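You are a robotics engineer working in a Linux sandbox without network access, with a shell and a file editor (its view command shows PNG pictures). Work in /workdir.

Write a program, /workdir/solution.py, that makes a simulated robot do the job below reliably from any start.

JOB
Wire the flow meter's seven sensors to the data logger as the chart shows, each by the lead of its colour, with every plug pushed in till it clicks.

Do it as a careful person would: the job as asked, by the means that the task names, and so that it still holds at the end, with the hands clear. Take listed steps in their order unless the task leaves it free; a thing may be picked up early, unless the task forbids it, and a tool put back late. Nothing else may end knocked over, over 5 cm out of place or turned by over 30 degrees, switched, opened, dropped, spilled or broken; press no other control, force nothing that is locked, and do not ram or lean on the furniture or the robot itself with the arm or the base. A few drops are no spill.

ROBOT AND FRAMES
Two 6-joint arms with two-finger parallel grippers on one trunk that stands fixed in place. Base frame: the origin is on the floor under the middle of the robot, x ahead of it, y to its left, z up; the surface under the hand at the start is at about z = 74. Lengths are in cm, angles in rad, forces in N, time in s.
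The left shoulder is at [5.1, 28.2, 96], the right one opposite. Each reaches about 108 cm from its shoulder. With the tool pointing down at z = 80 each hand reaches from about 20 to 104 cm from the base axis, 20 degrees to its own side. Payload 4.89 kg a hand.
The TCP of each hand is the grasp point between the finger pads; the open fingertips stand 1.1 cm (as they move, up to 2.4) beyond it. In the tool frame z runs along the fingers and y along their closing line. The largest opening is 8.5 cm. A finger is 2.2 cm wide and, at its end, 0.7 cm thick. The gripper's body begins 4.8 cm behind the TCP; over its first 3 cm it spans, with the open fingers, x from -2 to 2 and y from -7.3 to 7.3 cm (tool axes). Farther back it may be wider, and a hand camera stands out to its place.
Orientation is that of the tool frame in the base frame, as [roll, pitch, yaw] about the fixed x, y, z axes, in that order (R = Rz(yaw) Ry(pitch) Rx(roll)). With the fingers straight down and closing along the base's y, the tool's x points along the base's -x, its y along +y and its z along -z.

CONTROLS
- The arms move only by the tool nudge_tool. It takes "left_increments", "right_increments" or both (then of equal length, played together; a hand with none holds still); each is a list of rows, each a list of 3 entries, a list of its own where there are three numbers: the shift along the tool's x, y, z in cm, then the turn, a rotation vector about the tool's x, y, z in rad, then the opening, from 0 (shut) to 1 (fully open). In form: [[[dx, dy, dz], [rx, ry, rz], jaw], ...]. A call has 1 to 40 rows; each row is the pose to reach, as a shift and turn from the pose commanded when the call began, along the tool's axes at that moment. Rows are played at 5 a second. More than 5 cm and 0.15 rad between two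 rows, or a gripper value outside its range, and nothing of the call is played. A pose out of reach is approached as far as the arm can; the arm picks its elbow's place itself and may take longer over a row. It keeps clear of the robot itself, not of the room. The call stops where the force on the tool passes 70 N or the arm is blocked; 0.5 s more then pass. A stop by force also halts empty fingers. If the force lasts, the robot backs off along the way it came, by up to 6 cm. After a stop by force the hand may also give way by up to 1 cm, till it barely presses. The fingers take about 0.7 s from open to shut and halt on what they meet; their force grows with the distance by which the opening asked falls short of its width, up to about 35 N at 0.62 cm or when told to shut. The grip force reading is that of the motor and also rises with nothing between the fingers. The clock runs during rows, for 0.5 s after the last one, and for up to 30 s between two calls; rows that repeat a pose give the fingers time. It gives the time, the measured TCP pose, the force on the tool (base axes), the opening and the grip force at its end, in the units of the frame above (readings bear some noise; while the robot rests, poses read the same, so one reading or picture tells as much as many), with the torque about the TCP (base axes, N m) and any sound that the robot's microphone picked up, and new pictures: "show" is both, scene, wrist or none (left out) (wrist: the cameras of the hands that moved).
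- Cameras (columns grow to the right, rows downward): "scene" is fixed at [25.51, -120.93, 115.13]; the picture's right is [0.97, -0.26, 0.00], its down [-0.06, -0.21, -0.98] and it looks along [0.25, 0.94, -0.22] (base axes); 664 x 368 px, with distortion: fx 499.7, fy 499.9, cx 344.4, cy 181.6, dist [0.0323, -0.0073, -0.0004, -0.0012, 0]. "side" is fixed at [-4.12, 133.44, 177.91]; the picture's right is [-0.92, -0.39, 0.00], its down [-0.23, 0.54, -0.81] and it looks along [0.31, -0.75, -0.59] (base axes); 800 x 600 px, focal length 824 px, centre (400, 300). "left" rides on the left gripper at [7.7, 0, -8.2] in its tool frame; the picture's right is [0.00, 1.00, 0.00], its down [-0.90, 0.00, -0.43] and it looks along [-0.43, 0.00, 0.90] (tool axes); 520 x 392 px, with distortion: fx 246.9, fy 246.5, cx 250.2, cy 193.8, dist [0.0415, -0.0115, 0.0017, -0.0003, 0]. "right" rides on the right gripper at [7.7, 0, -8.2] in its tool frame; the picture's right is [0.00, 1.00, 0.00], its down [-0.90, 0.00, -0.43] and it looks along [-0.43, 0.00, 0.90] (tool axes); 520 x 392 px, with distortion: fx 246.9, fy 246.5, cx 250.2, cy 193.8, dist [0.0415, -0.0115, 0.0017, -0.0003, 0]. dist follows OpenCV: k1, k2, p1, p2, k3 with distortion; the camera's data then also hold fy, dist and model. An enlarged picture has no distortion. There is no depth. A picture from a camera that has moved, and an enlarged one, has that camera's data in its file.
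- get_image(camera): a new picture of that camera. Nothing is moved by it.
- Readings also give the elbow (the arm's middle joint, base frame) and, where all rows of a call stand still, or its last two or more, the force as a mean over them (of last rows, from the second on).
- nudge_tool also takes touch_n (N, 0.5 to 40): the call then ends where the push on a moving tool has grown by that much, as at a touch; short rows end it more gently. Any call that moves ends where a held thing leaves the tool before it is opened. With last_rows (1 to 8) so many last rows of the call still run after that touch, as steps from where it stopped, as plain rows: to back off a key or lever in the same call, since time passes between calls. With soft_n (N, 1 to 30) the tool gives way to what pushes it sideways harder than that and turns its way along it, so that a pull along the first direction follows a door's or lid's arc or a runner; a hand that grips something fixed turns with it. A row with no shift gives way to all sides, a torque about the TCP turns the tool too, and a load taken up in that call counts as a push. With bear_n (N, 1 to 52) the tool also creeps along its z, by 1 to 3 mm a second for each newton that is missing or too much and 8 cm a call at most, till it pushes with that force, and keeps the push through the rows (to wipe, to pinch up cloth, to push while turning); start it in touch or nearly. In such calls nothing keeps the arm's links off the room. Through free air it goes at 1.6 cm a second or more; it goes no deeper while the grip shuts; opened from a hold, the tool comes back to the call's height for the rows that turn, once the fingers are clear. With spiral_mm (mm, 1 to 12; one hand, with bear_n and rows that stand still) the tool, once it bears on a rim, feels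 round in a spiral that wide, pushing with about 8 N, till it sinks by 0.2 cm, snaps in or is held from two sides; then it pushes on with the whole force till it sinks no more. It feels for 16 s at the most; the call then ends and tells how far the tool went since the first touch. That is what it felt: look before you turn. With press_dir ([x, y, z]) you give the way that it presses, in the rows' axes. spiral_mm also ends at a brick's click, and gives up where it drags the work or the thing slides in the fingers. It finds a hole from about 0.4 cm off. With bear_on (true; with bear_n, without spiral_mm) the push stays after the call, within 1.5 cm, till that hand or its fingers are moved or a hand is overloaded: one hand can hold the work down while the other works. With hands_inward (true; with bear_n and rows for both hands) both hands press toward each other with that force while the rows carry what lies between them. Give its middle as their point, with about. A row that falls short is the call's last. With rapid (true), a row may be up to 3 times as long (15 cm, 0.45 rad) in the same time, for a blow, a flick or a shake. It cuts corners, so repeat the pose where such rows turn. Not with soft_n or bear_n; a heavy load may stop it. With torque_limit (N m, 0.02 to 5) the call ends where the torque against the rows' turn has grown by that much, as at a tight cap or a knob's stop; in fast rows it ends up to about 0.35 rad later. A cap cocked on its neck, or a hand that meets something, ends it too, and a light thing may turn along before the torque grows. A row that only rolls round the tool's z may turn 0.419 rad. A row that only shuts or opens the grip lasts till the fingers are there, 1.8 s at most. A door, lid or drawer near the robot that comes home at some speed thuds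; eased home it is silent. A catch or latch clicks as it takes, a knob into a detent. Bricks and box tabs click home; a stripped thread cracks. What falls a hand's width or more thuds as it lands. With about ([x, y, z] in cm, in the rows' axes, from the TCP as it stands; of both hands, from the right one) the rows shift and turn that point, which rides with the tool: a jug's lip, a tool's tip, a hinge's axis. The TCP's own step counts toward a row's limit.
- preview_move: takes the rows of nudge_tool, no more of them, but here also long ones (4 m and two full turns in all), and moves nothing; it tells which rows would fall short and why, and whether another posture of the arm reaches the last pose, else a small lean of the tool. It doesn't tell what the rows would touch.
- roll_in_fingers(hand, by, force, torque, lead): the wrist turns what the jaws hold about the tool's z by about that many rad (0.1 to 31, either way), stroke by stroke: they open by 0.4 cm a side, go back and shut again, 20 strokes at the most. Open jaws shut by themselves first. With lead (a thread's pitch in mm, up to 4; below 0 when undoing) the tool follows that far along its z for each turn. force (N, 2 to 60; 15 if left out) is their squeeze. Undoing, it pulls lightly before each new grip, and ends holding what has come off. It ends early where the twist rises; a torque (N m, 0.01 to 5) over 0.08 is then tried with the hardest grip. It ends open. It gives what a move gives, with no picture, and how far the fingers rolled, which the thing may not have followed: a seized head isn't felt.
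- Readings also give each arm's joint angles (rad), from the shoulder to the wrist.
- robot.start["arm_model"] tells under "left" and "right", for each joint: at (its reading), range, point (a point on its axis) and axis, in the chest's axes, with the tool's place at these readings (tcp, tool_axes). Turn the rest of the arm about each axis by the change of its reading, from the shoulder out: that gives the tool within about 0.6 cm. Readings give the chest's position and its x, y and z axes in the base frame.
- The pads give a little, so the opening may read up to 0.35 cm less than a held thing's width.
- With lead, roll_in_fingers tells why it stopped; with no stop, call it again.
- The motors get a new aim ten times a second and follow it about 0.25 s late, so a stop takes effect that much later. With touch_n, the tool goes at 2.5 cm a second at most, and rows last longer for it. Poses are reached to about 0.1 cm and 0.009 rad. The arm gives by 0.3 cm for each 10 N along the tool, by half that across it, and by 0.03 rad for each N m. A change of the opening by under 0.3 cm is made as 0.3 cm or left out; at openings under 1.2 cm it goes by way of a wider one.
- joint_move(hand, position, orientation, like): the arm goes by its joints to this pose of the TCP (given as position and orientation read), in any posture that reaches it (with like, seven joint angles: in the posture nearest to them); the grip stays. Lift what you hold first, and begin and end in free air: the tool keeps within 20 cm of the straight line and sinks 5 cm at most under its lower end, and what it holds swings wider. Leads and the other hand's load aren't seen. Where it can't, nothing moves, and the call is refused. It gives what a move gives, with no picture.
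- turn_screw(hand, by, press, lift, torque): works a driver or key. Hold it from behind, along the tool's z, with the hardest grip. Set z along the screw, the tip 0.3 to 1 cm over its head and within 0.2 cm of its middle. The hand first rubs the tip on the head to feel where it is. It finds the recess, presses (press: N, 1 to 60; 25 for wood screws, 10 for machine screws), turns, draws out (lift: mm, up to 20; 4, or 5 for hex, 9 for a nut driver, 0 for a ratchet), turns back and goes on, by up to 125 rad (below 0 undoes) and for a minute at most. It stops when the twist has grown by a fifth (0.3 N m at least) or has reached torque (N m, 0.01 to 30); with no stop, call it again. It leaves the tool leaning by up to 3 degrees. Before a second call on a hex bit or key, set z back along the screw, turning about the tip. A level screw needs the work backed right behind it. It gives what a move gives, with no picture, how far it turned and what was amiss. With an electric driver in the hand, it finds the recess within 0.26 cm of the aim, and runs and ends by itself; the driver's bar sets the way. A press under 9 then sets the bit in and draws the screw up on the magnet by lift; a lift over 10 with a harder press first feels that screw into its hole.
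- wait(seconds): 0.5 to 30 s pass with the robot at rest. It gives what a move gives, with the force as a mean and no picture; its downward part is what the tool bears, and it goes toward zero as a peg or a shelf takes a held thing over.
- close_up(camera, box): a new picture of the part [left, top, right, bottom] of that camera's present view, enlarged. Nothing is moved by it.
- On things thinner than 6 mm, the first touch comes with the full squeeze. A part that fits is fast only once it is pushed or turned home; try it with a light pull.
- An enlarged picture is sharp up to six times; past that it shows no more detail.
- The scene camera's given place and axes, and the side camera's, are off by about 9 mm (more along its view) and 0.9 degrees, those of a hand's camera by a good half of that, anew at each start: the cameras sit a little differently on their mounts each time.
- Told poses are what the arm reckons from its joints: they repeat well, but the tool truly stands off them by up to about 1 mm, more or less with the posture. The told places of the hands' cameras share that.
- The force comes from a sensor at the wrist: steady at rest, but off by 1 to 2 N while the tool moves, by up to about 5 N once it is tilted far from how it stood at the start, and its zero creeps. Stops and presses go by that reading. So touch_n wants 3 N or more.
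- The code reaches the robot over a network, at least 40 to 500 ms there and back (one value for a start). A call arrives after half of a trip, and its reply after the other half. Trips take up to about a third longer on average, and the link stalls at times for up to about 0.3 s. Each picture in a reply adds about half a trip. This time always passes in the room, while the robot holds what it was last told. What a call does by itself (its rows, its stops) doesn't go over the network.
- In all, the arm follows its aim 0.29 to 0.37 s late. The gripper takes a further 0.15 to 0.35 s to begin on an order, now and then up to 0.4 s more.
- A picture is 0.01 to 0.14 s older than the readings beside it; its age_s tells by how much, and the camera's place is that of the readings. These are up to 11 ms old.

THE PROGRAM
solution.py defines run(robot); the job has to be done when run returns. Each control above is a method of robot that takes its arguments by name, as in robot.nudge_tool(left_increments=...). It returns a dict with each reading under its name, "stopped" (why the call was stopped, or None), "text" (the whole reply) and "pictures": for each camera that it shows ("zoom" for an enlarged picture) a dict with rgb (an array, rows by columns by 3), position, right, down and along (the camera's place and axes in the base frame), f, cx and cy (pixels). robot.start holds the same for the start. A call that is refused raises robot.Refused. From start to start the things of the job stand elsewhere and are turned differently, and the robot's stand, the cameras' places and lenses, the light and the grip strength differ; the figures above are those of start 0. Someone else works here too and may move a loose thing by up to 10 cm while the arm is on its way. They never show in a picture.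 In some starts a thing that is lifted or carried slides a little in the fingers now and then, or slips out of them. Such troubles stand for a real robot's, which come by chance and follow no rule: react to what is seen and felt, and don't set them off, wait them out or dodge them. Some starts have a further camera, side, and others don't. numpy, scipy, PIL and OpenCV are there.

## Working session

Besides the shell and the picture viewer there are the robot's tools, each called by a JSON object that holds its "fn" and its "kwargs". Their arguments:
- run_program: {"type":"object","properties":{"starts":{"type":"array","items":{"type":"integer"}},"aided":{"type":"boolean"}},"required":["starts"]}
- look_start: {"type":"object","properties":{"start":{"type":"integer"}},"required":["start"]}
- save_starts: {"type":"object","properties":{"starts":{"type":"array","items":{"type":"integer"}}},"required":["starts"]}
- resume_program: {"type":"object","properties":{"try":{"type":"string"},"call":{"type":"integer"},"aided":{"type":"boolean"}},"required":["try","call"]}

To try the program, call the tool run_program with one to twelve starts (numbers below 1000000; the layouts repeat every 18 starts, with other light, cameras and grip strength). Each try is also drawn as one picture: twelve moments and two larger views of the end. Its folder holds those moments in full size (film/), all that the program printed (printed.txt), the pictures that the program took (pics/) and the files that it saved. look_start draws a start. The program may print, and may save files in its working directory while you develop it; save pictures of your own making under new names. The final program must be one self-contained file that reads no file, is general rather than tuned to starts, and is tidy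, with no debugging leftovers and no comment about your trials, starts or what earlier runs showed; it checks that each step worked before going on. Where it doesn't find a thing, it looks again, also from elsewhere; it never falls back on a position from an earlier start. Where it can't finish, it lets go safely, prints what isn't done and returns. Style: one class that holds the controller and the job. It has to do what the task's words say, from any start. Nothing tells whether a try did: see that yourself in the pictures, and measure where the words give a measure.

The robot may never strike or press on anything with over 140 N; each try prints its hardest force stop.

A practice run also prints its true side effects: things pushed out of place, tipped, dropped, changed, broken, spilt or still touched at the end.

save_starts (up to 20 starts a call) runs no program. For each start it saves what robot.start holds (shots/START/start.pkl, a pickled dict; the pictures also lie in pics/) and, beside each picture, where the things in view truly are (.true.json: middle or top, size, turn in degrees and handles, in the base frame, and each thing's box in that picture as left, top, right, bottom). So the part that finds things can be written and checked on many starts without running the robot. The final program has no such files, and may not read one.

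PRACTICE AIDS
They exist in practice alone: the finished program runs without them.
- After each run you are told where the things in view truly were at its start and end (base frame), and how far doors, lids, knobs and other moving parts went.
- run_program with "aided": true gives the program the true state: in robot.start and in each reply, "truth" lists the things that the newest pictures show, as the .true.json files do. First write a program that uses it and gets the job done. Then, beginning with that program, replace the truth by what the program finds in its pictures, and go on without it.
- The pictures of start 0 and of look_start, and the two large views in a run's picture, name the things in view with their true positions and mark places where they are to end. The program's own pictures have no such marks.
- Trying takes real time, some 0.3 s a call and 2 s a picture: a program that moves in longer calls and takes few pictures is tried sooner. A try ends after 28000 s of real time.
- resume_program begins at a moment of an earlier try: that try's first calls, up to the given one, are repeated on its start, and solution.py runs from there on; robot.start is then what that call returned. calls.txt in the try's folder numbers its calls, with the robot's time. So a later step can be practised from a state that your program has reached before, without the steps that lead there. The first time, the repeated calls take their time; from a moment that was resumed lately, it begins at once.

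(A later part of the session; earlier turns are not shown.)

```bash
cd /workdir/dev; cat mk.sh; wc -l p*.py; cat p7_work.py
```

```text
#!/bin/bash
cd /workdir; cat dev/p0_head.py dev/p1_geom.py dev/p2_pic.py dev/p3_sock.py dev/p4_move.py $(ls dev/p[5-8]_*.py 2>/dev/null) dev/p9_dev.py dev/$1.py > solution.py; python3 -m py_compile solution.py
   85 p0_head.py
   65 p1_geom.py
  216 p2_pic.py
   89 p3_sock.py
   93 p4_move.py
   96 p5_read.py
   68 p6_hold.py
  190 p6_room.py
  268 p7_work.py
  187 p8_job.py
   50 p9_dev.py
 1407 total

    # ------------------------------------------------------- finding plugs

    def raised(self, pose, height):
        """A pose moved up or down till the closed fingertips are this high above the table."""
        place, axes = pose
        return place + (TABLE + height - (place + self.finger_reach(0) * axes[:, 2])[2]) * UP, axes

    def travel(self, hand, pose, opening):
        """Takes an empty hand to a pose by a way that clears the devices, feeling its way into a tight place."""
        self.opening[hand] = opening
        tight = self.clearance(pose, opening) < 1.0
        for height in (0, 10, 15):
            route = [max(end, self.raised(end, height), key=lambda p: p[0][2]) for end in (self.pose(hand), pose)]
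            route += [] if tight else [pose]
            if min(self.clearance(step, opening) for step in self.path(hand, route, 2.0, 0.2)[1:]) > 1.0:
                break
        return self.move(hand, route) and (not tight or self.move(hand, [pose], step=0.5, touch_n=6))

    def overview(self, hand, viewpoint):
        """A view of the table before a hand's device."""
        row = self.rows[hand]
        self.tag = "over"  # DEV
        place = self.from_row(row, (viewpoint[0], OUTWARD[hand] * viewpoint[1], 21))
        self.travel(hand, (place, self.attitude(row.yaw, -0.1)), FULL_OPENING)
        return self.look(hand)

    def half_hidden(self, views):
        """The plugs that show, if only faintly, at the same place in several views; the surest first."""
        plugs = [plug for view in views for plug in self.find_plugs(view, least=FAINT)]

        def support(plug):
            return sum(other.score for other in plugs if other.colour == plug.colour
                       and np.linalg.norm(other.middle - plug.middle) < 0.8 and abs(self.wrap(other.yaw - plug.yaw)) < 0.5)

        return sorted((plug for plug in plugs if support(plug) > 0.9), key=lambda plug: -support(plug) - plug.score)

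    def loose_plugs(self, hand, colours):
        """Of each of these colours, the loose plug that belongs to a hand's side."""
        plugs, views = {}, []
        middle = np.mean([row.middle for row in self.rows.values()], 0)

        def adopt(sightings):
            for plug in sightings:
                own_end = OUTWARD[hand] * (plug.middle[1] - middle[1] + 10 * np.sin(plug.yaw)) > 0
                if plug.colour in colours and (own_end or any(plug.colour in seated for seated in self.seated.values())):
                    plugs.setdefault(plug.colour, plug)

        for viewpoint in VIEWPOINTS:
            views.append(self.overview(hand, viewpoint))
            adopt(sorted(self.find_plugs(views[-1]), key=lambda plug: -OUTWARD[hand] * plug.middle[1]))
            if len(plugs) == len(colours):
                return plugs
            if plugs and len(views) >= 3:
                break
        adopt(self.half_hidden(views))
        return plugs

    def seen_again(self, view, plug):
        """A plug as a new view shows it, or None. Where it is half hidden but still in its place, the earlier sighting holds."""
        seen = self.find_plugs(view, plug.middle, 14.0)
        fresh = min((p for p in seen if p.colour == plug.colour), key=lambda p: np.linalg.norm(p.middle - plug.middle), default=None)
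        if fresh is None or (fresh.score < 1.0 and abs(self.wrap(fresh.yaw - plug.yaw)) > 0.6):
            barrel, _ = self.plug_match(view, self.plug_evidence(view, plug.colour), plug.middle, self.heading(plug.yaw))
            if barrel > -0.2:
                return plug
        if fresh:
            fresh.others += [other for other in plug.others if all(other.colour != p.colour for p in seen)]
        return fresh

    def hover(self, hand, plug, shunned):
        """Brings the hand over a plug and sees it afresh. Gives the plug and its grasp: without the
        plug if the hand cannot get there, and neither if the plug is gone or cannot be grasped."""
        self.tag = "hover"  # DEV
        grasp = self.best_grasp(plug, shunned)
        for _ in range(3):
            if grasp is None or not self.travel(hand, self.raised(grasp.pose, 6.0 + 1.4 * max(0, grasp.behind - 1)), grasp.opening):
                return None, grasp
            fresh = self.seen_again(self.look(hand), plug)
            if fresh is None:
                return (plug, grasp) if "unseen" in shunned else (None, None)
            plug, planned, grasp = fresh, grasp, self.best_grasp(fresh, shunned)
            if grasp and np.linalg.norm(grasp.pose[0] - planned.pose[0]) < 1.5 and abs(self.wrap(grasp.yaw - planned.yaw)) < 0.4:
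                return plug, grasp
        return plug if grasp and self.travel(hand, self.raised(grasp.pose, 6.0), grasp.opening) else None, grasp

    # ------------------------------------------------------- handling plugs

    def set_jaws(self, hand, opening):
        self.opening[hand] = opening
        return self.move(hand, [self.pose(hand)])

    def width(self, hand):
        return self.state[hand + "_gripper_width"]

    def pick(self, hand, colour, grasp):
        """Grasps a lead from above it. Gives how its plug lies in the hand, or None."""
        self.tag = "pick"  # DEV
        self.opening[hand] = grasp.opening
        self.move(hand, [self.raised(grasp.pose, 4.0), grasp.pose], step=0.35, touch_n=4)
        if self.pose(hand)[0][2] - grasp.pose[0][2] < 0.7 and self.set_jaws(hand, 0.0):
            place, axes = self.pose(hand)
            narrowest, widest = GRASP_WIDTHS[grasp.kind]
            if narrowest < self.width(hand) < widest:
                middle, axis = (grasp.middle - place) @ axes, grasp.axis @ axes
                if grasp.kind != "ends":
                    middle[1] = axis[1] = 0.0
                return Record(colour=colour, middle=middle, axis=axis / np.linalg.norm(axis), grasp=grasp, width=self.width(hand))
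        self.let_go(hand, grasp.opening)
        return None

    def let_go(self, hand, opening):
        """Opens the fingers and draws them up."""
        self.set_jaws(hand, max(opening, self.width(hand) + 0.7) if self.opening[hand] == 0 else opening)
        place, axes = self.pose(hand)
        self.move(hand, [self.raised((place - 1.5 * axes[:, 2], axes), 7.0)], step=1.2)

    def holds(self, hand, held):
        return self.width(hand) > 0.55 * held.width

    def check_hold(self, hand, held):
        """Measures anew how the plug lies in the fingers. Tells whether it is fit to be pushed."""
        place, axes = self.pose(hand)
        view = self.look(hand, place + (held.middle + self.corners((-3, 3), (-2, 2), (-1, 1))) @ axes.T)
        middle, axis, clarity = self.see_held(view, held.middle, held.axis)
        self.note("held", held.colour, held.middle, held.axis, "->", middle, axis, round(clarity, 2))  # DEV
        if clarity < 0.5:
            return False
        held.middle, held.axis = middle, axis
        return abs(middle[0]) < 0.9 and middle[2] < 2.45 and -0.05 < axis[2] < 0.5

    def carry(self, hand, held, route):
        """Takes a held plug along a route, stopping at any tug. Tells whether it got there."""
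        return self.move(hand, route, step=0.5, touch_n=12) and self.holds(hand, held)

    def lifting(self, hand, height):
        """A route that lifts a plug and draws it clear of the device."""
        row = self.rows[hand]
        place, axes = self.pose(hand)
        away = self.heading(row.yaw) * min(0.0, -5.5 - self.in_row(row, place)[0])
        return [(place + 0.1 * away + UP, axes), self.raised((place + 0.5 * away, axes), height), self.raised((place + away, axes), height)]

    def shift(self, hand, held, spot, yaw):
        """Lays the held plug down at a spot with this bearing, or else where the hand is stopped."""
        self.tag = "shift"  # DEV
        now, bearing = self.angles(hand, self.pose(hand))[0], self.arm_bearing(hand, spot)
        yaw = np.clip(now + self.wrap(yaw + held.grasp.turn - now), bearing - MOST_TWIST, bearing + MOST_TWIST)
        axes = self.attitude(yaw, held.grasp.lean)
        goal = spot - axes @ held.middle, axes
        for height in (min(2.5 + 0.7 * held.grasp.behind, CARRY_HEIGHT), CARRY_HEIGHT):
            route = [*self.lifting(hand, height), self.raised(goal, height)]
            if min(self.clearance(step, held.width) for step in self.path(hand, route, 1.0, 0.2)[3:]) > 0.3:
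                break
        self.carry(hand, held, route)
        self.set_down(hand, held.grasp.opening)

    def set_down(self, hand, opening):
        self.move(hand, [self.raised(self.pose(hand), 0.7)], step=0.4, touch_n=4)
        self.let_go(hand, opening)

    # ------------------------------------------------------- seating plugs

    def facing_socket(self, hand, held, gap):
        """The pose that has the held plug in line with its socket, the pin a gap before it."""
        row = self.rows[hand]
        axes = self.attitude(row.yaw, np.arcsin(held.axis[2]))
        mouth = self.socket(hand, held.colour) + PIN_SAG * UP
        return mouth - gap * self.heading(row.yaw) - axes @ (held.middle + PIN_END * held.axis), axes

    def bring(self, hand, held):
        """Carries a plug to its socket. It goes by the device's face, so that the slack of
        its lead does not push other leads toward the table's edge."""
        self.tag = "carry"  # DEV
        row = self.rows[hand]
        route = self.lifting(hand, CARRY_HEIGHT)
        place, axes = route[-1]
        behind, left, _ = self.in_row(row, place)
        aside = np.clip(left - self.in_row(row, self.socket(hand, held.colour))[1], -3, 3)
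        if behind < -7:
            route.append(self.raised((self.from_row(row, (-6, left - aside, 0)), axes), CARRY_HEIGHT + 3))
        route += [self.raised(self.facing_socket(hand, held, 2.5), CARRY_HEIGHT), self.facing_socket(hand, held, 1.5)]
        return self.carry(hand, held, route)

    def push(self, hand, force, **options):
        """Bears on the socket with the held plug."""
        self.send(hand, [[[0, 0, 0], [0, 0, 0], 0.0]] * 7, bear_n=force,
                  press_dir=(self.heading(self.rows[hand].yaw) @ self.pose(hand)[1]).tolist(), **options)

    def depth(self, hand, held):
        """How far the held plug's pin is in behind the device's face."""
        place, axes = self.pose(hand)
        return self.in_row(self.rows[hand], place + axes @ (held.middle + PIN_END * held.axis))[0]

    def press_home(self, hand, held, clicks):
        """Pushes the plug harder and harder, feeling for the hole where its pin does not go in, till there
        are more clicks than so many, and then once more to its stop. Tells whether it clicked."""
        mouth = min(self.depth(hand, held), 0.1)
        for force in PUSHES:
            self.push(hand, force)
            self.note("pushed", held.colour, force, round(mouth, 2), round(self.depth(hand, held), 2), self.clicks > clicks)  # DEV
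            if self.clicks == clicks and self.depth(hand, held) < mouth + 0.15:
                if force > PUSHES[0]:
                    break
                self.push(hand, 10, spiral_mm=6)
            if self.clicks > clicks:
                self.push(hand, max(force, PUSHES[1]))
                break
        self.push(hand, 4)
        return self.clicks > clicks

    def draw_back(self, hand, held):
        """Draws the held plug back from its socket. Tells whether it came."""
        self.move(hand, [self.facing_socket(hand, held, 1.5)], step=0.3, touch_n=30)
        return self.depth(hand, held) < -0.6

    def seat(self, hand, held):
        """Pushes the plug, held before its socket, home and lets go. Tells whether it stays in the socket."""
        for _ in range(3):
            self.tag = "held"  # DEV
            if not (self.holds(hand, held) and self.check_hold(hand, held)):
                return False
            if self.clearance(self.facing_socket(hand, held, -PIN_HOME), held.width) < 0.0:
                self.note("no room")  # DEV
                return False
            self.tag = "push"  # DEV
            clicks = self.clicks
            self.move(hand, [self.facing_socket(hand, held, 0.7)], step=0.4, touch_n=8)
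            self.move(hand, [self.facing_socket(hand, held, -0.9)], step=0.15, touch_n=4)
            clicked = self.press_home(hand, held, clicks)
            if not clicked:  # DEV
                self.tag = "miss"; self.look(hand, self.pose(hand)[0] + (held.middle + self.corners((-3, 3), (-2, 2), (-1, 1))) @ self.pose(hand)[1].T)  # DEV
            if clicked or not self.draw_back(hand, held):
                self.seated[hand][held.colour] = clicked
                self.let_go(hand, 2.3)
                return True
        return False

    def press_again(self, hand, colour):
        """Grips a plug that may not be home in its socket and pushes it once more.
        One that has not clicked even then is drawn out and seated anew."""
        self.tag = "anew"  # DEV
        held = Record(colour=colour, middle=np.array([-0.2, 0.0, 1.9]), axis=np.array([-np.cos(LEAN), 0.0, np.sin(LEAN)]), width=1.4)
        place, axes = self.facing_socket(hand, held, 0.2 - PIN_HOME)
        clicked, clicks = self.seated[hand].pop(colour), self.clicks
        above = self.raised((place - self.heading(self.rows[hand].yaw), axes), CARRY_HEIGHT)
        reached = self.travel(hand, above, 2.6) and self.move(hand, [(place, axes)], step=0.3, touch_n=4)
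        if reached and self.set_jaws(hand, 0.0) and self.holds(hand, held):
            self.push(hand, PUSHES[1 if clicked else -1])
            self.push(hand, 4)
            clicked = clicked or self.clicks > clicks
            if not clicked and self.draw_back(hand, held):
                if not self.seat(hand, held):
                    self.carry(hand, held, [self.facing_socket(hand, held, 7.0)])
                    self.set_down(hand, 2.3)
                return
        self.seated[hand][colour] = clicked
        self.let_go(hand, 2.6)

    def standing_out(self, hand, view, colour):
        """How far the plug of a colour stands out of its socket in a view, or None if it does not show there."""
        row = self.rows[hand]
        home = self.socket(hand, colour) - (PIN_END - PIN_HOME) * self.heading(row.yaw)
        evidence = self.plug_evidence(view, colour)
        middle, yaw = self.fit_plug(view, evidence, home, row.yaw)
        barrel, boot = self.plug_match(view, evidence, middle, self.heading(yaw))
        out, aside, _ = self.in_row(row, home) - self.in_row(row, middle)
        self.note("stands", colour, round(out, 2), round(aside, 2), round(yaw - row.yaw, 2), round(barrel, 2), round(boot, 2))  # DEV
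        return out if barrel > 0.15 and abs(aside) < 0.7 and abs(out) < 1.2 else None
```

```bash
cd /workdir/dev; cat p0_head.py p8_job.py p9_dev.py x3.py
```

```text
"""Wires the flow meter's sensors to the data logger as the chart shows.

Lengths are in cm and angles in rad, in the robot's base frame. The left hand
serves the meter and the right hand the logger.
"""
from types import SimpleNamespace as Record

import cv2
import numpy as np
from scipy import ndimage, optimize
from scipy.spatial.transform import Rotation

HANDS = ("left", "right")
OTHER = {"left": "right", "right": "left"}
OUTWARD = {"left": 1, "right": -1}
UP = np.array([0.0, 0.0, 1.0])
TABLE = 74.0
FULL_OPENING = 8.5
SHOULDER = (5.1, 28.2)
MOST_TWIST = 2.85

# Hue of each coloured lead in degrees; the seventh lead is white.
HUES = {"red": 1, "orange": 25, "yellow": 48, "green": 134, "blue": 219, "purple": 276}
COLOURS = (*HUES, "white")

# A plug's parts as (place along its axis, radius), from the barrel's middle.
BARREL = ((-1.28, 0.65), (-1.18, 0.75), (1.18, 0.75), (1.28, 0.65))
BOOT = ((-2.47, 0.29), (-1.28, 0.5))
PLUG_RADIUS = 0.75
PIN_END = 2.6
PIN_HOME = 0.78
LEAD_LENGTH = 64.0

# The scores from which a plug in a picture counts as seen plainly, and faintly.
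PLAIN = 0.7
FAINT = 0.25

# A seated plug's cord: distances from the socket, and its heights above the table there.
HANGING_CORD = ((4, 8, 15), (3.6, 3.0, 0.3))

# The edges that a hand's camera sees of a held plug: place along the axis, radius,
# first and last angle from the top, and whether it is brighter outside (1) or inside (-1).
PLUG_EDGES = (
    (-2.46, 0.19, 0.1, 1.1, -1),
    (-2.3, 0.315, 1.35, 1.7, 1),
    (-1.95, 0.38, 1.35, 1.7, 1),
    (-1.6, 0.44, 1.35, 1.7, 1),
    (-1.28, 0.48, 0.1, 1.3, 1),
    (-1.12, 0.75, 0.1, 1.0, 0),
    (-1.12, 0.75, 1.6, 2.1, 0),
    (1.21, 0.75, 0.1, 0.9, 0),
    (1.42, 0.75, 0.1, 0.8, 0),
    (1.67, 0.75, 0.1, 0.8, 0),
)

# The socket rows: number of sockets and their spacing, by the hand that serves them.
ROWS = {"left": (7, 4.5), "right": (8, 3.9)}
SOCKET_HEIGHT = 3.6
SOCKET_RADIUS = 0.83

# Boxes round each device, as (behind its face, left of its row's middle, above the table).
BODIES = {
    "left": [((0, -15.3, -1), (3.2, 15.3, 6.2)), ((2.4, -14, -1), (7, 14, 10)), ((5.5, -17.3, -1), (15, 17.3, 13.5))],
    "right": [((0, -16.3, -1), (10, 16.3, 8.5))],
}

# What the fingers' opening may read in each kind of grasp.
GRASP_WIDTHS = {"full": (1.1, 2.0), "shallow": (1.1, 2.0), "reversed": (1.1, 2.0),
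                "boot": (0.3, 1.55), "cord": (0.1, 0.65), "ends": (1.1, 5.2)}

# Places to look at the table from, as (toward the device, outward along it).
VIEWPOINTS = ((-8.5, 8), (-6, 22), (-6, -6), (-16, 12), (-12, 36), (-12, -16))

# The hand leans back this far with a plug, so that its body clears the devices.
LEAN = 0.17
CARRY_HEIGHT = 6.3

# The pin is aimed this high, since it dips as it is pushed; and the pushes to try, in N.
PIN_SAG = 0.1
PUSHES = (20, 32, 45)
MOST_TRIES = 12


class Wiring:
    """The controller and the job."""

    # ------------------------------------------------------------- the job

    def park(self, hand):
        side = OUTWARD[hand]
        self.opening[hand] = FULL_OPENING
        place, axes = self.pose(hand)
        lifted = np.array([*place[:2], max(place[2], TABLE + 26)])
        return self.move(hand, [(lifted, axes), (np.array([38, 72 * side, 108]), self.attitude(0.5 * side))], step=4.8)

    def survey_row(self, hand, middle):
        """Finds a hand's row of sockets and the way its camera sits. Gives the views of the row, or None."""
        self.tag = "row"  # DEV
        for ahead, aside in ((-1, 20), (-9, 20), (-1, 32), (-1, 8), (-9, 32), (-9, 8)):
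            self.move(hand, [(np.array([middle[0] + ahead, middle[1] + aside * OUTWARD[hand], TABLE + 21]), self.attitude(0, 0.5))])
            views = [self.look(hand)]
            row = self.find_row(views[0], *ROWS[hand])
            if row is None:
                continue
            self.rows[hand] = row
            self.tag = "cal"  # DEV
            for yaw, lean in ((0.6, 0.35), (0, 0.9), (-0.6, 0.35)):
                self.move(hand, [self.pose_to_see(hand, row.middle, 23, self.attitude(row.yaw + yaw, lean))])
                views.append(self.look(hand))
            if self.calibrate(hand, views):
                return views
            del self.rows[hand]
            self.mount[hand] = np.zeros(6)
        return None

    def survey_chart(self, numerals):
        """The logger's socket for each colour, once two readings of the chart agree; or None."""
        hand, readings = "right", []
        self.tag = "chart"  # DEV
        for offset, yaw in (((0, 8, 28), 0), ((-5, 16, 28), 0), ((-5, 0, 28), 0), ((-10, 12, 30), 0.3)):
            self.move(hand, [(self.rows[hand].middle + offset, self.attitude(yaw, 0.88))])
            view = self.look(hand)
            whole = self.read_chart(view, numerals)
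            if whole is None:
                continue
            near = self.read_chart(self.look(hand, view.place + 30 * self.rays(view, whole.bounds)), numerals)
            for reading in (whole, near):
                if reading and reading.plain and reading.match > 0.5:
                    if reading.sockets in readings:
                        return reading.sockets
                    readings.append(reading.sockets)
        return None

    def survey(self):
        """Finds both rows of sockets and which lead belongs in which. Tells whether all was found."""
        middles = [plug.middle - LEAD_LENGTH / 2 * self.heading(plug.yaw) for view in self.first_view.values() for plug in self.find_plugs(view)]
        middle = np.median(middles or [self.pose(hand)[0] for hand in HANDS], 0)
        self.park("left")
        views = self.survey_row("right", middle)
        self.targets["right"] = views and self.survey_chart(self.read_numerals(views[0]))
        self.park("right")
        views = self.survey_row("left", middle)
        self.targets["left"] = views and next(filter(None, map(self.read_labels, (views[2], views[0], views[1], views[3]))), None)
        self.calibrated = True
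        return all(self.targets.values())

    def next_plug(self, hand, plugs, waiting):
        """The plug to take next, and whether it may go straight to its socket."""
        tried = self.tried[hand]

        def covered(plug):
            return [other for other in plugs.values() if other is not plug and self.covers(hand, plug.colour, other.middle)
                    and len(tried[other.colour]) < 7 and tried[other.colour].count("cleared") < 3]

        def cost(plug):
            grasp = self.best_grasp(plug, tried[plug.colour])
            return (0.5 * grasp.cost if grasp else 50) + 6 * len(covered(plug)) + 1.5 * waiting.index(plug.colour) + len(tried[plug.colour]) ** 2 / 4

        plug = min(plugs.values(), key=cost)
        return (covered(plug)[0], False) if covered(plug) else (plug, True)

    def handle(self, hand, plug, before, draw=None):
        """Takes a plug and seats it; or shifts it to a better place, if its grasp will not do for that,
        the leads before it need the room or it is to be drawn outward. Gives what came of it."""
        fresh, grasp = self.hover(hand, plug, self.tried[hand][plug.colour])
        self.note("take", plug.colour, before, fresh and round(fresh.score, 2), grasp and (grasp.kind, round(grasp.cost, 2), grasp.behind, grasp.opening))  # DEV
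        if fresh is None:
            return grasp.kind if grasp else "unseen"
        plug.middle, plug.yaw = fresh.middle, fresh.yaw
        self.code = grasp.kind[0].upper() if grasp.kind == "full" and grasp.opening > 2.3 else grasp.kind[0]  # DEV
        held = self.pick(hand, plug.colour, grasp)
        if held is None:
            return grasp.kind
        outcome = "cleared" if before else "shifted"
        if not before and not draw and grasp.kind in ("full", "shallow") and held.width < 1.55:
            if self.bring(hand, held) and self.seat(hand, held):
                return "seated"
            outcome = "missed"
            place, axes = self.pose(hand)
            plug.middle, plug.yaw = place + axes @ held.middle, np.arctan2(*(axes @ held.axis)[1::-1])
        if self.holds(hand, held):
            self.shift(hand, held, *self.free_spot(hand, plug, before, draw or -10))
        else:
            self.let_go(hand, 2.3)
        return outcome

    def take_up_slack(self, hand, plug):
        """Has the other hand draw a lead along by its far plug, so that its slack pushes no other lead off the table."""
        other = OTHER[hand]
        self.park(hand)
        for far in self.loose_plugs(other, [plug.colour]).values():
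            self.tried[other][far.colour].append(self.handle(other, far, [], self.slack(hand, plug)))
        self.park(other)
        return "drawn"

    def serve(self, hand):
        """Seats the loose plugs of a hand's side, from the inner sockets outward."""
        order = sorted(COLOURS, key=lambda colour: -OUTWARD[hand] * self.targets[hand][colour])
        tried = self.tried[hand] = {colour: [] for colour in COLOURS}
        while waiting := [colour for colour in order if colour not in self.seated[hand] and len(tried[colour]) < MOST_TRIES]:
            if sum(k not in ("shifted", "cleared", "seated", "drawn") for t in tried.values() for k in t) > 14 or self.state["time_s"] > 1700:  # DEV
                raise TimeoutError  # DEV
            plugs = self.loose_plugs(hand, waiting)
            self.note("plugs", hand, [(c[0], self.in_row(self.rows[hand], p.middle)[:2].round(1).tolist(), round(p.yaw, 1)) for c, p in plugs.items()])  # DEV
            if not plugs:
                break
            plug, straight = self.next_plug(hand, plugs, waiting)
            before = [] if straight else [colour for colour in waiting if colour != plug.colour and self.covers(hand, colour, plug.middle)]
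            self.code = ""  # DEV
            draw = straight and plug.colour not in self.seated[OTHER[hand]] and self.slack(hand, plug) > 6
            if draw and tried[plug.colour].count("drawn") < 3:
                tried[plug.colour].append(self.take_up_slack(hand, plug))
            else:
                tried[plug.colour].append(self.handle(hand, plug, before))
            print(hand[0] + plug.colour[0] + self.code + dict(drawn="~", seated="+", shifted=">", cleared="]", missed="-", unseen="?").get(tried[plug.colour][-1], "0"), end=" ")  # DEV

    def inspect(self, hand):
        """Looks whether a side's plugs are all home. One that is gone counts as loose
        again, and one that may stand out or has not clicked is pressed again."""
        seated, outs = self.seated[hand], {}
        for viewpoint in ((-6.5, 0), (-5, 7), (-5, -7)):
            view = self.overview(hand, viewpoint)
            outs = {colour: self.standing_out(hand, view, colour) if outs.get(colour) is None else outs[colour] for colour in seated}
            if None not in outs.values():
                break
        usual = np.median([out for out in outs.values() if out is not None] or [0])
        whole = len(seated) == len(COLOURS)
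        for colour, out in outs.items():
            if out is None:
                del seated[colour]
            elif out > usual + (0.35 if (hand, colour) in self.pressed_again else 0.15) or not seated[colour]:
                self.pressed_again.add((hand, colour))
                self.press_again(hand, colour)
            else:
                continue
            print("!" + hand[0] + colour[0], out and round(out - usual, 2), end=" ")  # DEV
            whole = False
        return whole

    def wire(self):
        """Seats both ends of every lead, till a look at both devices finds nothing amiss."""
        for _ in range(4):
            self.serve("left")
            self.park("left")
            self.serve("right")
            whole = self.inspect("right")
            self.park("right")
            if self.inspect("left") and whole:
                break

    def leave(self):
        """Puts down whatever is held, takes the hands away and prints what is not done."""
        for hand in HANDS:
            if self.opening[hand] == 0:
                self.set_down(hand, 2.3)
            self.park(hand)
        for hand, device in zip(HANDS, ("flow meter", "data logger")):
            undone = [colour for colour in COLOURS if not self.seated[hand].get(colour)]
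            if undone:
                print(f"Not clicked home in the {device}: {', '.join(undone)}.")

    def run(self):
        try:
            if self.survey():
                self.wire()
            else:
                print("The sockets, their labels or the chart could not be read.")
        except self.robot.Refused as refusal:
            print(f"The robot refused a move: {refusal}")
        except TimeoutError:  # DEV
            print("gave up")  # DEV
        self.leave()

    # DEVBEGIN
    kept = None
    tag = ""

    def keep(self, view):
        if self.kept is None:
            self.kept = []
        view.tag = self.tag
        view.time = self.state["time_s"]
        view.mount = self.mount[view.hand].copy()
        view.truth = self.state.get("truth")
        view.seated = {h: dict(c) for h, c in self.seated.items()}
        self.kept.append(Record(**dict(vars(view), layers=None)))

    def dump(self):
        import pickle
        out = [{k: v for k, v in vars(view).items() if k != "layers"} for view in self.kept or []]
        pickle.dump(dict(views=out, rows={h: vars(r) for h, r in self.rows.items() if r}, mount=self.mount, targets=self.targets), open("views.pkl", "wb"))

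    def note(self, *words):
        with open("trace.txt", "a") as f, np.printoptions(precision=2, suppress=True, linewidth=250, legacy="1.25"):
            print("#", self.state["time_s"], *words, file=f)

    @classmethod
    def resumed(cls, robot, run):
        robot.start = dict(robot.wait(seconds=0.5), pictures={h: robot.get_image(camera=h)["pictures"][h] for h in HANDS})
        job = cls(robot)
        job.restore(run)
        return job

    def restore(self, run):
        import pickle, re
        D = pickle.load(open(f"/workdir/runs/{run}/views.pkl", "rb"))
        self.mount = D["mount"]
        self.rows = {h: Record(**r) for h, r in D["rows"].items()}
        self.calibrated = True
        self.targets = D["targets"]
        for h in HANDS:
            w = self.state[h + "_gripper_width"]
            self.opening[h] = 0.0 if self.state[h + "_grasp_force"] > 10 else min(w, 8.5)
        return D

    def trace(self, hands):
        r = self.state
        with open("trace.txt", "a") as f:
            for h in hands:
                print(self.tag, h[0], r["time_s"], r[h + "_position"], r[h + "_orientation"], "F", r[h + "_ft_force"], "w", r[h + "_gripper_width"],
                      r[h + "_grasp_force"], r.get("heard", ""), r.get(f"the {h} tool went since the first touch", ""), (r["stopped"] or "")[:110], file=f)
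    # DEVEND


def run(robot):
    job = Wiring(robot)
    try:
        job.run()
    finally:
        job.dump()
```

```bash
cd /workdir/dev; cat p1_geom.py p2_pic.py p3_sock.py
```

```text
    # ------------------------------------------------------------ geometry

    @staticmethod
    def heading(yaw, pitch=0.0):
        """Unit vector with this bearing and rise."""
        return np.array([np.cos(yaw) * np.cos(pitch), np.sin(yaw) * np.cos(pitch), np.sin(pitch)])

    @staticmethod
    def wrap(angle):
        return (angle + np.pi) % (2 * np.pi) - np.pi

    @staticmethod
    def attitude(yaw=0.0, lean=0.0, roll=0.0):
        """Tool axes: fingers down, the camera looking along the bearing yaw, the
        hand leaning back by lean and rolled to the right about that bearing."""
        turn = Rotation.from_euler("ZXY", [yaw, roll, -lean]).as_matrix()
        return turn @ np.diag([-1.0, 1.0, -1.0])

    @staticmethod
    def project(view, points):
        """Pixels of points in a view."""
        local = (np.asarray(points, float) - view.place) @ view.axes
        depth = np.maximum(local[..., 2], 1e-3)
        x, y = local[..., 0] / depth, local[..., 1] / depth
        k1, k2, p1, p2, k3 = view.dist
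        r = np.minimum(x * x + y * y, 3.0)
        gain = 1 + r * (k1 + r * (k2 + r * k3))
        u = x * gain + 2 * p1 * x * y + p2 * (r + 2 * x * x)
        v = y * gain + 2 * p2 * x * y + p1 * (r + 2 * y * y)
        return np.stack([u, v], -1) * view.focal + view.centre

    @staticmethod
    def rays(view, pixels):
        """Lines of sight through pixels of a view."""
        flat = (np.asarray(pixels, float).reshape(-1, 1, 2) - view.centre) / view.focal
        flat = cv2.undistortPoints(flat, np.eye(3), view.dist).reshape(-1, 2)
        return np.column_stack([flat, np.ones(len(flat))]) @ view.axes.T

    def on_plane(self, view, pixels, point, normal=UP):
        """Where the lines of sight through pixels meet a plane."""
        rays = self.rays(view, pixels)
        reach = (point - view.place) @ normal / (rays @ normal)
        return view.place + rays * reach[:, None]

    def sample(self, view, layer, points, outside=0.0):
        """Values of a layer of the view at a two-dimensional array of points."""
        pixels = np.clip(self.project(view, points), -99, 9999).astype(np.float32)
        return cv2.remap(layer, pixels[..., 0], pixels[..., 1], cv2.INTER_LINEAR,
                         borderMode=cv2.BORDER_CONSTANT, borderValue=(outside,) * 4)

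    @staticmethod
    def grid(origin, across, down, columns, rows):
        """Points of a plane as an array of rows by columns."""
        return origin + np.asarray(columns)[None, :, None] * across + np.asarray(rows)[:, None, None] * down

    @staticmethod
    def corners(xs, ys, zs):
        return np.array([[x, y, z] for x in xs for y in ys for z in zs], float)

    def paint(self, view, mask, points, value=1):
        """Fills the outline of a convex body in a mask of the view."""
        if ((points - view.place) @ view.axes[:, 2]).min() > 0.2:
            pixels = np.clip(self.project(view, points), -9999, 9999)
            cv2.fillConvexPoly(mask, cv2.convexHull(np.rint(pixels).astype(np.int32)), value)

    # ------------------------------------------------------------ pictures

    def view_of(self, hand, picture):
        """A picture of a hand's camera, with the camera's place corrected."""
        view = Record(hand=hand, rgb=picture["rgb"], layers=None,
                      told_place=np.array(picture["position"], float),
                      told_axes=np.column_stack([picture[k] for k in ("right", "down", "along")]),
                      focal=np.array([picture["f"], picture.get("fy", picture["f"])]),
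                      centre=np.array([picture["cx"], picture["cy"]]),
                      dist=np.array(picture.get("dist", np.zeros(5)), float),
                      pose=self.pose(hand), opening=self.state[hand + "_gripper_width"])
        return self.mounted(view, self.mount[hand])

    @staticmethod
    def mounted(view, mount):
        """Sets a view's camera off its told place by a shift and a turn in its own axes."""
        view.place = view.told_place + view.told_axes @ mount[:3]
        view.axes = view.told_axes @ Rotation.from_rotvec(mount[3:]).as_matrix()
        return view

    def finger_mask(self, view, margin):
        """The pixels that the hand's own fingers cover."""
        place, axes = view.pose
        half = view.opening / 2
        tip = self.finger_reach(view.opening) + margin
        wide = 1.15 + margin
        mask = np.zeros(view.rgb.shape[:2], np.uint8)
        for side in (-1, 1):
            pad = self.corners((-wide, wide), (side * (half - margin), side * (half + 1.0 + margin)), (tip, tip - 4))
            link = self.corners((-wide - 0.3, wide + 0.3), (side * (half - margin), side * (half + 2.0 + margin)),
                                (tip - 3.4, tip - 5.5))
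            knuckle = self.corners((-2.0, 2.0 + margin), (side * 0.5, side * 7.0), (-6.5,))
            for part in ((pad, link), (link, knuckle)):
                self.paint(view, mask, place + np.vstack(part) @ axes.T)
        self.paint(view, mask, place + self.corners((-2, 2 + margin), (-4, 4), (-4.8 + margin, -6.5)) @ axes.T)
        return mask

    @staticmethod
    def balanced(rgb):
        """The picture without its colour cast."""
        image = rgb.astype(np.float32)
        pixels = image[::4, ::4].reshape(-1, 3)
        top = pixels.max(1)
        greys = pixels[(top > 60) & (top < 250) & (pixels.min(1) > 0.68 * top)]
        if len(greys) > 50:
            image /= np.median(greys / greys.mean(1, keepdims=True), 0)
        return image

    @staticmethod
    def tints(view, image):
        """For an image of the view: the pixels nearest in hue to each coloured lead, the saturation
        and the value. Orange turns toward yellow where it is overexposed, which is undone."""
        hue, saturation, value = cv2.split(cv2.cvtColor(image / 255, cv2.COLOR_RGB2HSV))
        hue *= 1 - 0.17 * np.clip((view.rgb[..., 0] - 225.0) / 20, 0, 1) * (hue < 90)
        off = np.abs((hue[..., None] - np.float32(list(HUES.values())) + 180) % 360 - 180)
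        nearest = np.where(off.min(2) < 35, off.argmin(2), -1)
        return {colour: nearest == k for k, colour in enumerate(HUES)}, saturation, value

    def layers(self, view):
        """For each pixel, how far it is of each lead's colour, in shade, dark, or seen at all."""
        if view.layers is None:
            image = cv2.GaussianBlur(self.balanced(view.rgb), (0, 0), 0.6)
            tints, saturation, value = self.tints(view, image)
            grey = image.mean(2) / 255
            seen = 1.0 - self.finger_mask(view, 0.15 if self.calibrated else 0.6).astype(np.float32)
            scale = view.focal[0] / (1.2 * (view.place[2] - TABLE))
            ground = self.ground_level(grey, (saturation < 0.2) & (seen > 0) & (grey > 0.2), scale)
            vivid = np.clip((saturation - 0.22) / 0.26, 0, 1) * np.clip((value / ground - 0.25) / 0.15, 0, 1)
            found = {colour: vivid * tint for colour, tint in tints.items()}
            found["white"] = np.clip((grey / ground - 1.06) / 0.12, 0, 1) * np.clip((0.24 - saturation) / 0.1, 0, 1)
            found["shade"] = np.clip((0.78 - value / ground) / 0.3, 0, 1) * (1 - vivid)
            darkest = cv2.erode(np.where(seen > 0, value / ground, 1), np.ones((int(8 * scale),) * 2))
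            found["dark"] = np.clip((np.clip(darkest, 0.32, 0.5) + 0.3 - value / ground) / 0.2, 0, 1) * (1 - vivid)
            view.layers = dict(found, seen=seen, grey=grey)
        return view.layers

    @staticmethod
    def ground_level(grey, usable, scale):
        """The brightness of the plain surface round each pixel; scale is in pixels a cm."""
        size = tuple(max(8, int(side * min(1.0, 3.0 / scale))) for side in grey.shape[::-1])
        plain = cv2.resize(np.float32(usable), size, interpolation=cv2.INTER_AREA) > 0.9
        small = cv2.resize(grey, size, interpolation=cv2.INTER_AREA)
        unshaded = ndimage.binary_erosion(plain, np.ones((3, 3)), border_value=1)
        if unshaded.any():
            small = small[tuple(ndimage.distance_transform_edt(~unshaded, return_distances=False, return_indices=True))]
        level = ndimage.percentile_filter(small[::2, ::2], 65, 11, mode="nearest")
        return np.maximum(cv2.resize(level, grey.shape[::-1]), 0.1)

    # --------------------------------------------------------------- plugs

    def outline(self, view, middle, axis, part):
        """The outline of a part of a plug in a view, as a polygon."""
        across = np.cross(UP, axis)
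        across /= np.linalg.norm(across)
        turn = np.linspace(0, 2 * np.pi, 24, endpoint=False)[:, None]
        ring = np.cos(turn) * across + np.sin(turn) * np.cross(axis, across)
        points = np.vstack([middle + along * axis + radius * ring for along, radius in part])
        return cv2.convexHull(self.project(view, points).astype(np.float32))[:, 0]

    @staticmethod
    def integral(sums, polygon):
        """Sum of a layer inside a polygon, from its running sums along the rows, and the area."""
        edges = np.roll(polygon, -1, 0) - polygon
        steps = np.float32((np.arange(12) + 0.5) / 12)[:, None, None]
        points = polygon + edges * steps
        values = ndimage.map_coordinates(sums, [points[..., 1], points[..., 0] - 0.5], order=1, mode="nearest")
        area = points[..., 0].mean(0) @ edges[:, 1]
        return np.sign(area) * (values.mean(0) @ edges[:, 1]), abs(area)

    def plug_evidence(self, view, colour):
        """Running sums of the evidence for and against a barrel and a boot."""
        layers = self.layers(view)
        own, dark = layers[colour], layers["dark"]
        others = np.clip(sum(layers[c] for c in HUES if c != colour), 0, 1)
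        against = np.clip(1 - own - layers["shade"] - 0.8 * others, 0, 1)
        return [np.cumsum((good - against - 0.3 * bad) * layers["seen"], 1) for good, bad in ((own, dark), (dark, own))]

    def plug_match(self, view, evidence, middle, axis):
        """How well a barrel and a boot at this pose explain the view, each from -1 to 1."""
        parts = [self.integral(sums, self.outline(view, middle, axis, part))
                 for sums, part in zip(evidence, (BARREL, BOOT))]
        return np.array([total / max(area, 1e-6) for total, area in parts])

    def fit_plug(self, view, evidence, start, yaw):
        """The pose of a lying plug that suits the view best, near a first guess."""
        def misfit(p):
            return -self.plug_match(view, evidence, start + [p[0], p[1], 0], self.heading(yaw + p[2])) @ [1.0, 0.6]

        simplex = np.vstack([np.zeros(3), np.diag([0.3, 0.3, 0.15])])
        best = optimize.minimize(misfit, np.zeros(3), method="Nelder-Mead",
                                 options=dict(initial_simplex=simplex, xatol=0.01, fatol=0.002)).x
        return start + [best[0], best[1], 0], self.wrap(yaw + best[2])

    def sighting(self, view, evidence, colour, middle, yaw):
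        """The plug at this pose with a score for how plainly it shows."""
        layers = self.layers(view)

        def around(layer, along, aside):
            return self.sample(view, layers[layer], self.grid(middle, self.heading(yaw), self.heading(yaw + np.pi / 2), along, aside))

        barrel, boot = self.plug_match(view, evidence, middle, self.heading(yaw))
        spill = around(colour, (-1, 0, 1), (-1.9, -1.6, 1.6, 1.9)).mean() + around("dark", (-2.6, -2.2, -1.8), (-1.2, 1.2)).mean(1).min()
        cord = around(colour, (-2.9, -3.3, -3.7), np.linspace(-0.4, 0.4, 5)).max(0).mean()
        score = barrel + 0.6 * boot + 0.4 * cord - spill if boot > -0.2 else 0.0
        return Record(colour=colour, middle=middle, yaw=yaw, score=min(score, 2.8 * barrel), view=view)

    def find_plugs(self, view, around=None, reach=45.0, least=PLAIN):
        """The plugs that lie on the table in a view and show with at least this score."""
        layers = self.layers(view)
        step = 0.15
        span = np.arange(-reach, reach, step)
        origin = np.array([*(view.pose[0] if around is None else around)[:2], TABLE + PLUG_RADIUS])
        points = self.grid(origin, np.array([0, 1.0, 0]), np.array([1.0, 0, 0]), span, span)
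        steep = np.linalg.norm(points - view.place, axis=2) < 2.0 * (view.place[2] - TABLE)
        free = np.float32(self.sample(view, layers["seen"], points) * steep * self.in_sight(view, points))
        dark = cv2.blur(self.sample(view, layers["shade"], points) * free, (4, 4))
        disc = cv2.getStructuringElement(cv2.MORPH_ELLIPSE, (11, 11)).astype(np.float32)
        turns = np.linspace(-np.pi, np.pi, 36, endpoint=False)
        ways = np.array([np.cos(turns), np.sin(turns)]) / step
        plugs = []
        for colour in COLOURS:
            flat = self.sample(view, layers[colour], points) * free
            fill = cv2.filter2D(flat, -1, disc / disc.sum())
            weight = fill * 0.2 + cv2.GaussianBlur(flat, (0, 0), 0.8 / step)
            peaks = (weight == cv2.dilate(weight, np.ones((11, 11)))) & (fill > 0.65 * least) & (cv2.blur(flat, (33, 33)) < 0.45)
            evidence = None
            for peak in np.argwhere(peaks):
                behind = np.max([ndimage.map_coordinates(dark, peak[:, None] - ways * back, order=1)
                                 for back in (1.3, 1.8, 2.3)], 0)
                if behind.max() < 0.25:
                    continue
                evidence = evidence or self.plug_evidence(view, colour)
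                start = points[tuple(peak)]
                match = np.array([self.plug_match(view, evidence, start, self.heading(turn)).sum() if shade > 0.2 else -9
                                  for turn, shade in zip(turns, behind)])
                likely = (match == ndimage.maximum_filter1d(match, 7, mode="wrap")) & (match > match.max() - 0.8)
                fits = [self.fit_plug(view, evidence, start, turn) for turn in turns[likely][:3]]
                plugs += [self.sighting(view, evidence, colour, *fit) for fit in fits]
        plugs = self.distinct([plug for plug in plugs if plug.score > least])
        for plug in plugs:
            plug.others = [other for other in plugs if other is not plug and other.score > PLAIN]
        return plugs

    @staticmethod
    def distinct(plugs):
        """The best sighting of each plug, at most two of a colour."""
        kept = []
        for plug in sorted(plugs, key=lambda p: -p.score):
            same = [k for k in kept if k.colour == plug.colour]
            if len(same) < 2 and all(np.linalg.norm(k.middle - plug.middle) > 3.0 for k in same):
                kept.append(plug)
        return kept

    def follow_cord(self, plug):
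        """Places where the cord behind a plug shows plainly, as (distance from
        the plug's middle, point, bearing toward the plug)."""
        layers = self.layers(plug.view)
        layer = layers[plug.colour] * layers["seen"]
        step, bends = 0.5, np.linspace(-0.24, 0.24, 5)
        trails = np.array([[[*(plug.middle + BOOT[0][0] * self.heading(plug.yaw))[:2], plug.yaw, 1.0]]])
        scores = np.zeros(1)
        for height in np.interp(np.arange(28), (0, 8), (PLUG_RADIUS, 0.3)):
            trails, bend = trails.repeat(len(bends), 0), np.tile(bends, len(trails))
            yaw = trails[:, -1, 2] + bend
            points = trails[:, -1, :2] - step * np.column_stack([np.cos(yaw), np.sin(yaw)])
            shown = self.sample(plug.view, layer, np.insert(points, 2, TABLE + height, axis=1)[None])[0]
            scores = scores.repeat(len(bends)) + shown - 4 * bend ** 2
            best = np.argsort(-scores)[:200]
            trails, scores = np.hstack([trails, np.column_stack([points, yaw, shown])[:, None]])[best], scores[best]
        places = []
        for k in range(3, len(trails[0]) - 2, 2):
            part = trails[0, k - 2:k + 3]
            if part[:, 3].mean() > 0.55 and np.ptp(part[:, 2]) < 0.6:
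                places.append((k * step - BOOT[0][0], np.append(part[:, :2].mean(0), TABLE), np.arctan2(*(part[-1] - part[0])[1::-1] * -1)))
        return places

    # ------------------------------------------------------------- sockets

    def match_socket(self, view, guess, yaw, search):
        """The middle of a socket near a guess, in the upright plane across the
        bearing yaw, and how well it matches."""
        step = 0.04
        span = np.arange(-1.2, 1.21, step)
        radius = np.hypot(*np.meshgrid(span, span))
        pattern = np.float32(np.select([radius < 0.3, radius < 0.39, radius < SOCKET_RADIUS], [0.15, 0.7, 0.25], 1.0))
        blur = max(0.04, 0.9 * np.linalg.norm(guess - view.place) / view.focal[0])
        pattern = cv2.GaussianBlur(pattern, (0, 0), blur / step)
        shifts = int(search / step)
        wide = np.arange(-shifts, len(span) + shifts) * step + span[0]
        across = self.heading(yaw + np.pi / 2)
        points = self.grid(guess, across, UP, wide, wide)
        layers = self.layers(view)
        scores = cv2.matchTemplate(self.sample(view, layers["grey"], points), pattern, cv2.TM_CCOEFF_NORMED)
        row, column = np.unravel_index(scores[1:-1, 1:-1].argmax(), np.subtract(scores.shape, 2))
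        near = scores[row:row + 3, column:column + 3]
        fine = [np.clip((a - c) / (2 * min(a - 2 * b + c, -1e-9)), -1, 1) for a, b, c in (near[1], near[:, 1])]
        middle = guess + step * ((column + 1 + fine[0] - shifts) * across + (row + 1 + fine[1] - shifts) * UP)
        seen = self.sample(view, layers["seen"], self.grid(middle, across, UP, span[::6], span[::6])).min()
        return middle, near[1, 1] * (seen > 0.9)

    def find_row(self, view, count, pitch):
        """The row of so many sockets at this spacing in a view, or None."""
        grey = self.layers(view)["grey"]
        spots = grey < 0.62 * cv2.morphologyEx(grey, cv2.MORPH_CLOSE, np.ones((27, 27)))
        _, _, stats, centres = cv2.connectedComponentsWithStats(np.uint8(spots))
        centres = centres[(stats[:, 4] > 12) & (stats[:, 2:4].max(1) < 45)]
        if len(centres) < count:
            return None
        guesses = self.on_plane(view, centres, UP * (TABLE + SOCKET_HEIGHT))
        ahead = (guesses - view.place) @ view.axes[:, 2]
        matches = [self.match_socket(view, guess, 0.0, 0.4) for guess in guesses[(ahead > 8) & (ahead < 60)]]
        points = np.array([middle for middle, score in matches if score > 0.75]).reshape(-1, 3)
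        if len(points) < count:
            return None
        points = self.on_plane(view, self.project(view, points), UP * (TABLE + SOCKET_HEIGHT))
        for first in points:
            for last in points:
                stride = (last - first) / (count - 1)
                if stride[1] < 0.7 * pitch or abs(np.linalg.norm(stride) / pitch - 1) > 0.12:
                    continue
                wanted = first + np.arange(-1, count + 1)[:, None] * stride
                there = np.linalg.norm(wanted[:, None] - points, axis=2).min(1) < 0.6
                if there[1:-1].all() and not there[[0, -1]].any():
                    yaw = np.arctan2(stride[1], stride[0]) - np.pi / 2
                    return Record(count=count, pitch=np.linalg.norm(stride), middle=(first + last) / 2, yaw=yaw)
        return None

    def sockets(self, row):
        """The sockets of a row, from the left as the robot faces them."""
        places = ((row.count - 1) / 2 - np.arange(row.count)) * row.pitch
        return row.middle + places[:, None] * self.heading(row.yaw + np.pi / 2)

    def calibrate(self, hand, views):
        """Finds how a hand's camera sits on its mount and where its row of sockets
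        is, from views of the row. Tells whether the views agree."""
        row = self.rows[hand]

        def apply(p):
            row.middle, row.yaw, row.pitch = p[6:9].copy(), p[9], p[10]
            self.mount[hand] = p[:6].copy()
            for view in views:
                self.mounted(view, p[:6])

        def misfit(p):
            apply(p)
            places = self.sockets(row)
            errors = [(self.project(view, places[which]) - pixels).ravel() for view, which, pixels in sightings]
            beliefs = [p[:3] / 0.5, p[3:6] / 0.01, [(p[8] - TABLE - SOCKET_HEIGHT) / 0.05, (p[10] - ROWS[hand][1]) / 0.01]]
            return np.concatenate([np.concatenate(errors) / 0.5, *beliefs])

        p = np.array([*self.mount[hand], *row.middle, row.yaw, row.pitch])
        for search in (1.8, 1.0, 0.5):
            sightings = []
            for view in views:
                matches = [self.match_socket(view, place, row.yaw, search) for place in self.sockets(row)]
                which = [k for k, (_, score) in enumerate(matches) if score > 0.75]
                if len(which) >= 3:
                    sightings.append((view, which, self.project(view, [matches[k][0] for k in which])))
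            if len(sightings) < 3:
                return False
            p = optimize.least_squares(misfit, p, loss="soft_l1", x_scale=[1] * 3 + [0.02] * 3 + [1] * 3 + [0.02] * 2).x
            error = 0.5 * np.median(np.abs(misfit(p)[:-8]))
        self.note("calib", hand, p.round(3), error, [len(w) for _, w, _ in sightings])  # DEV
        return error < 0.8
```

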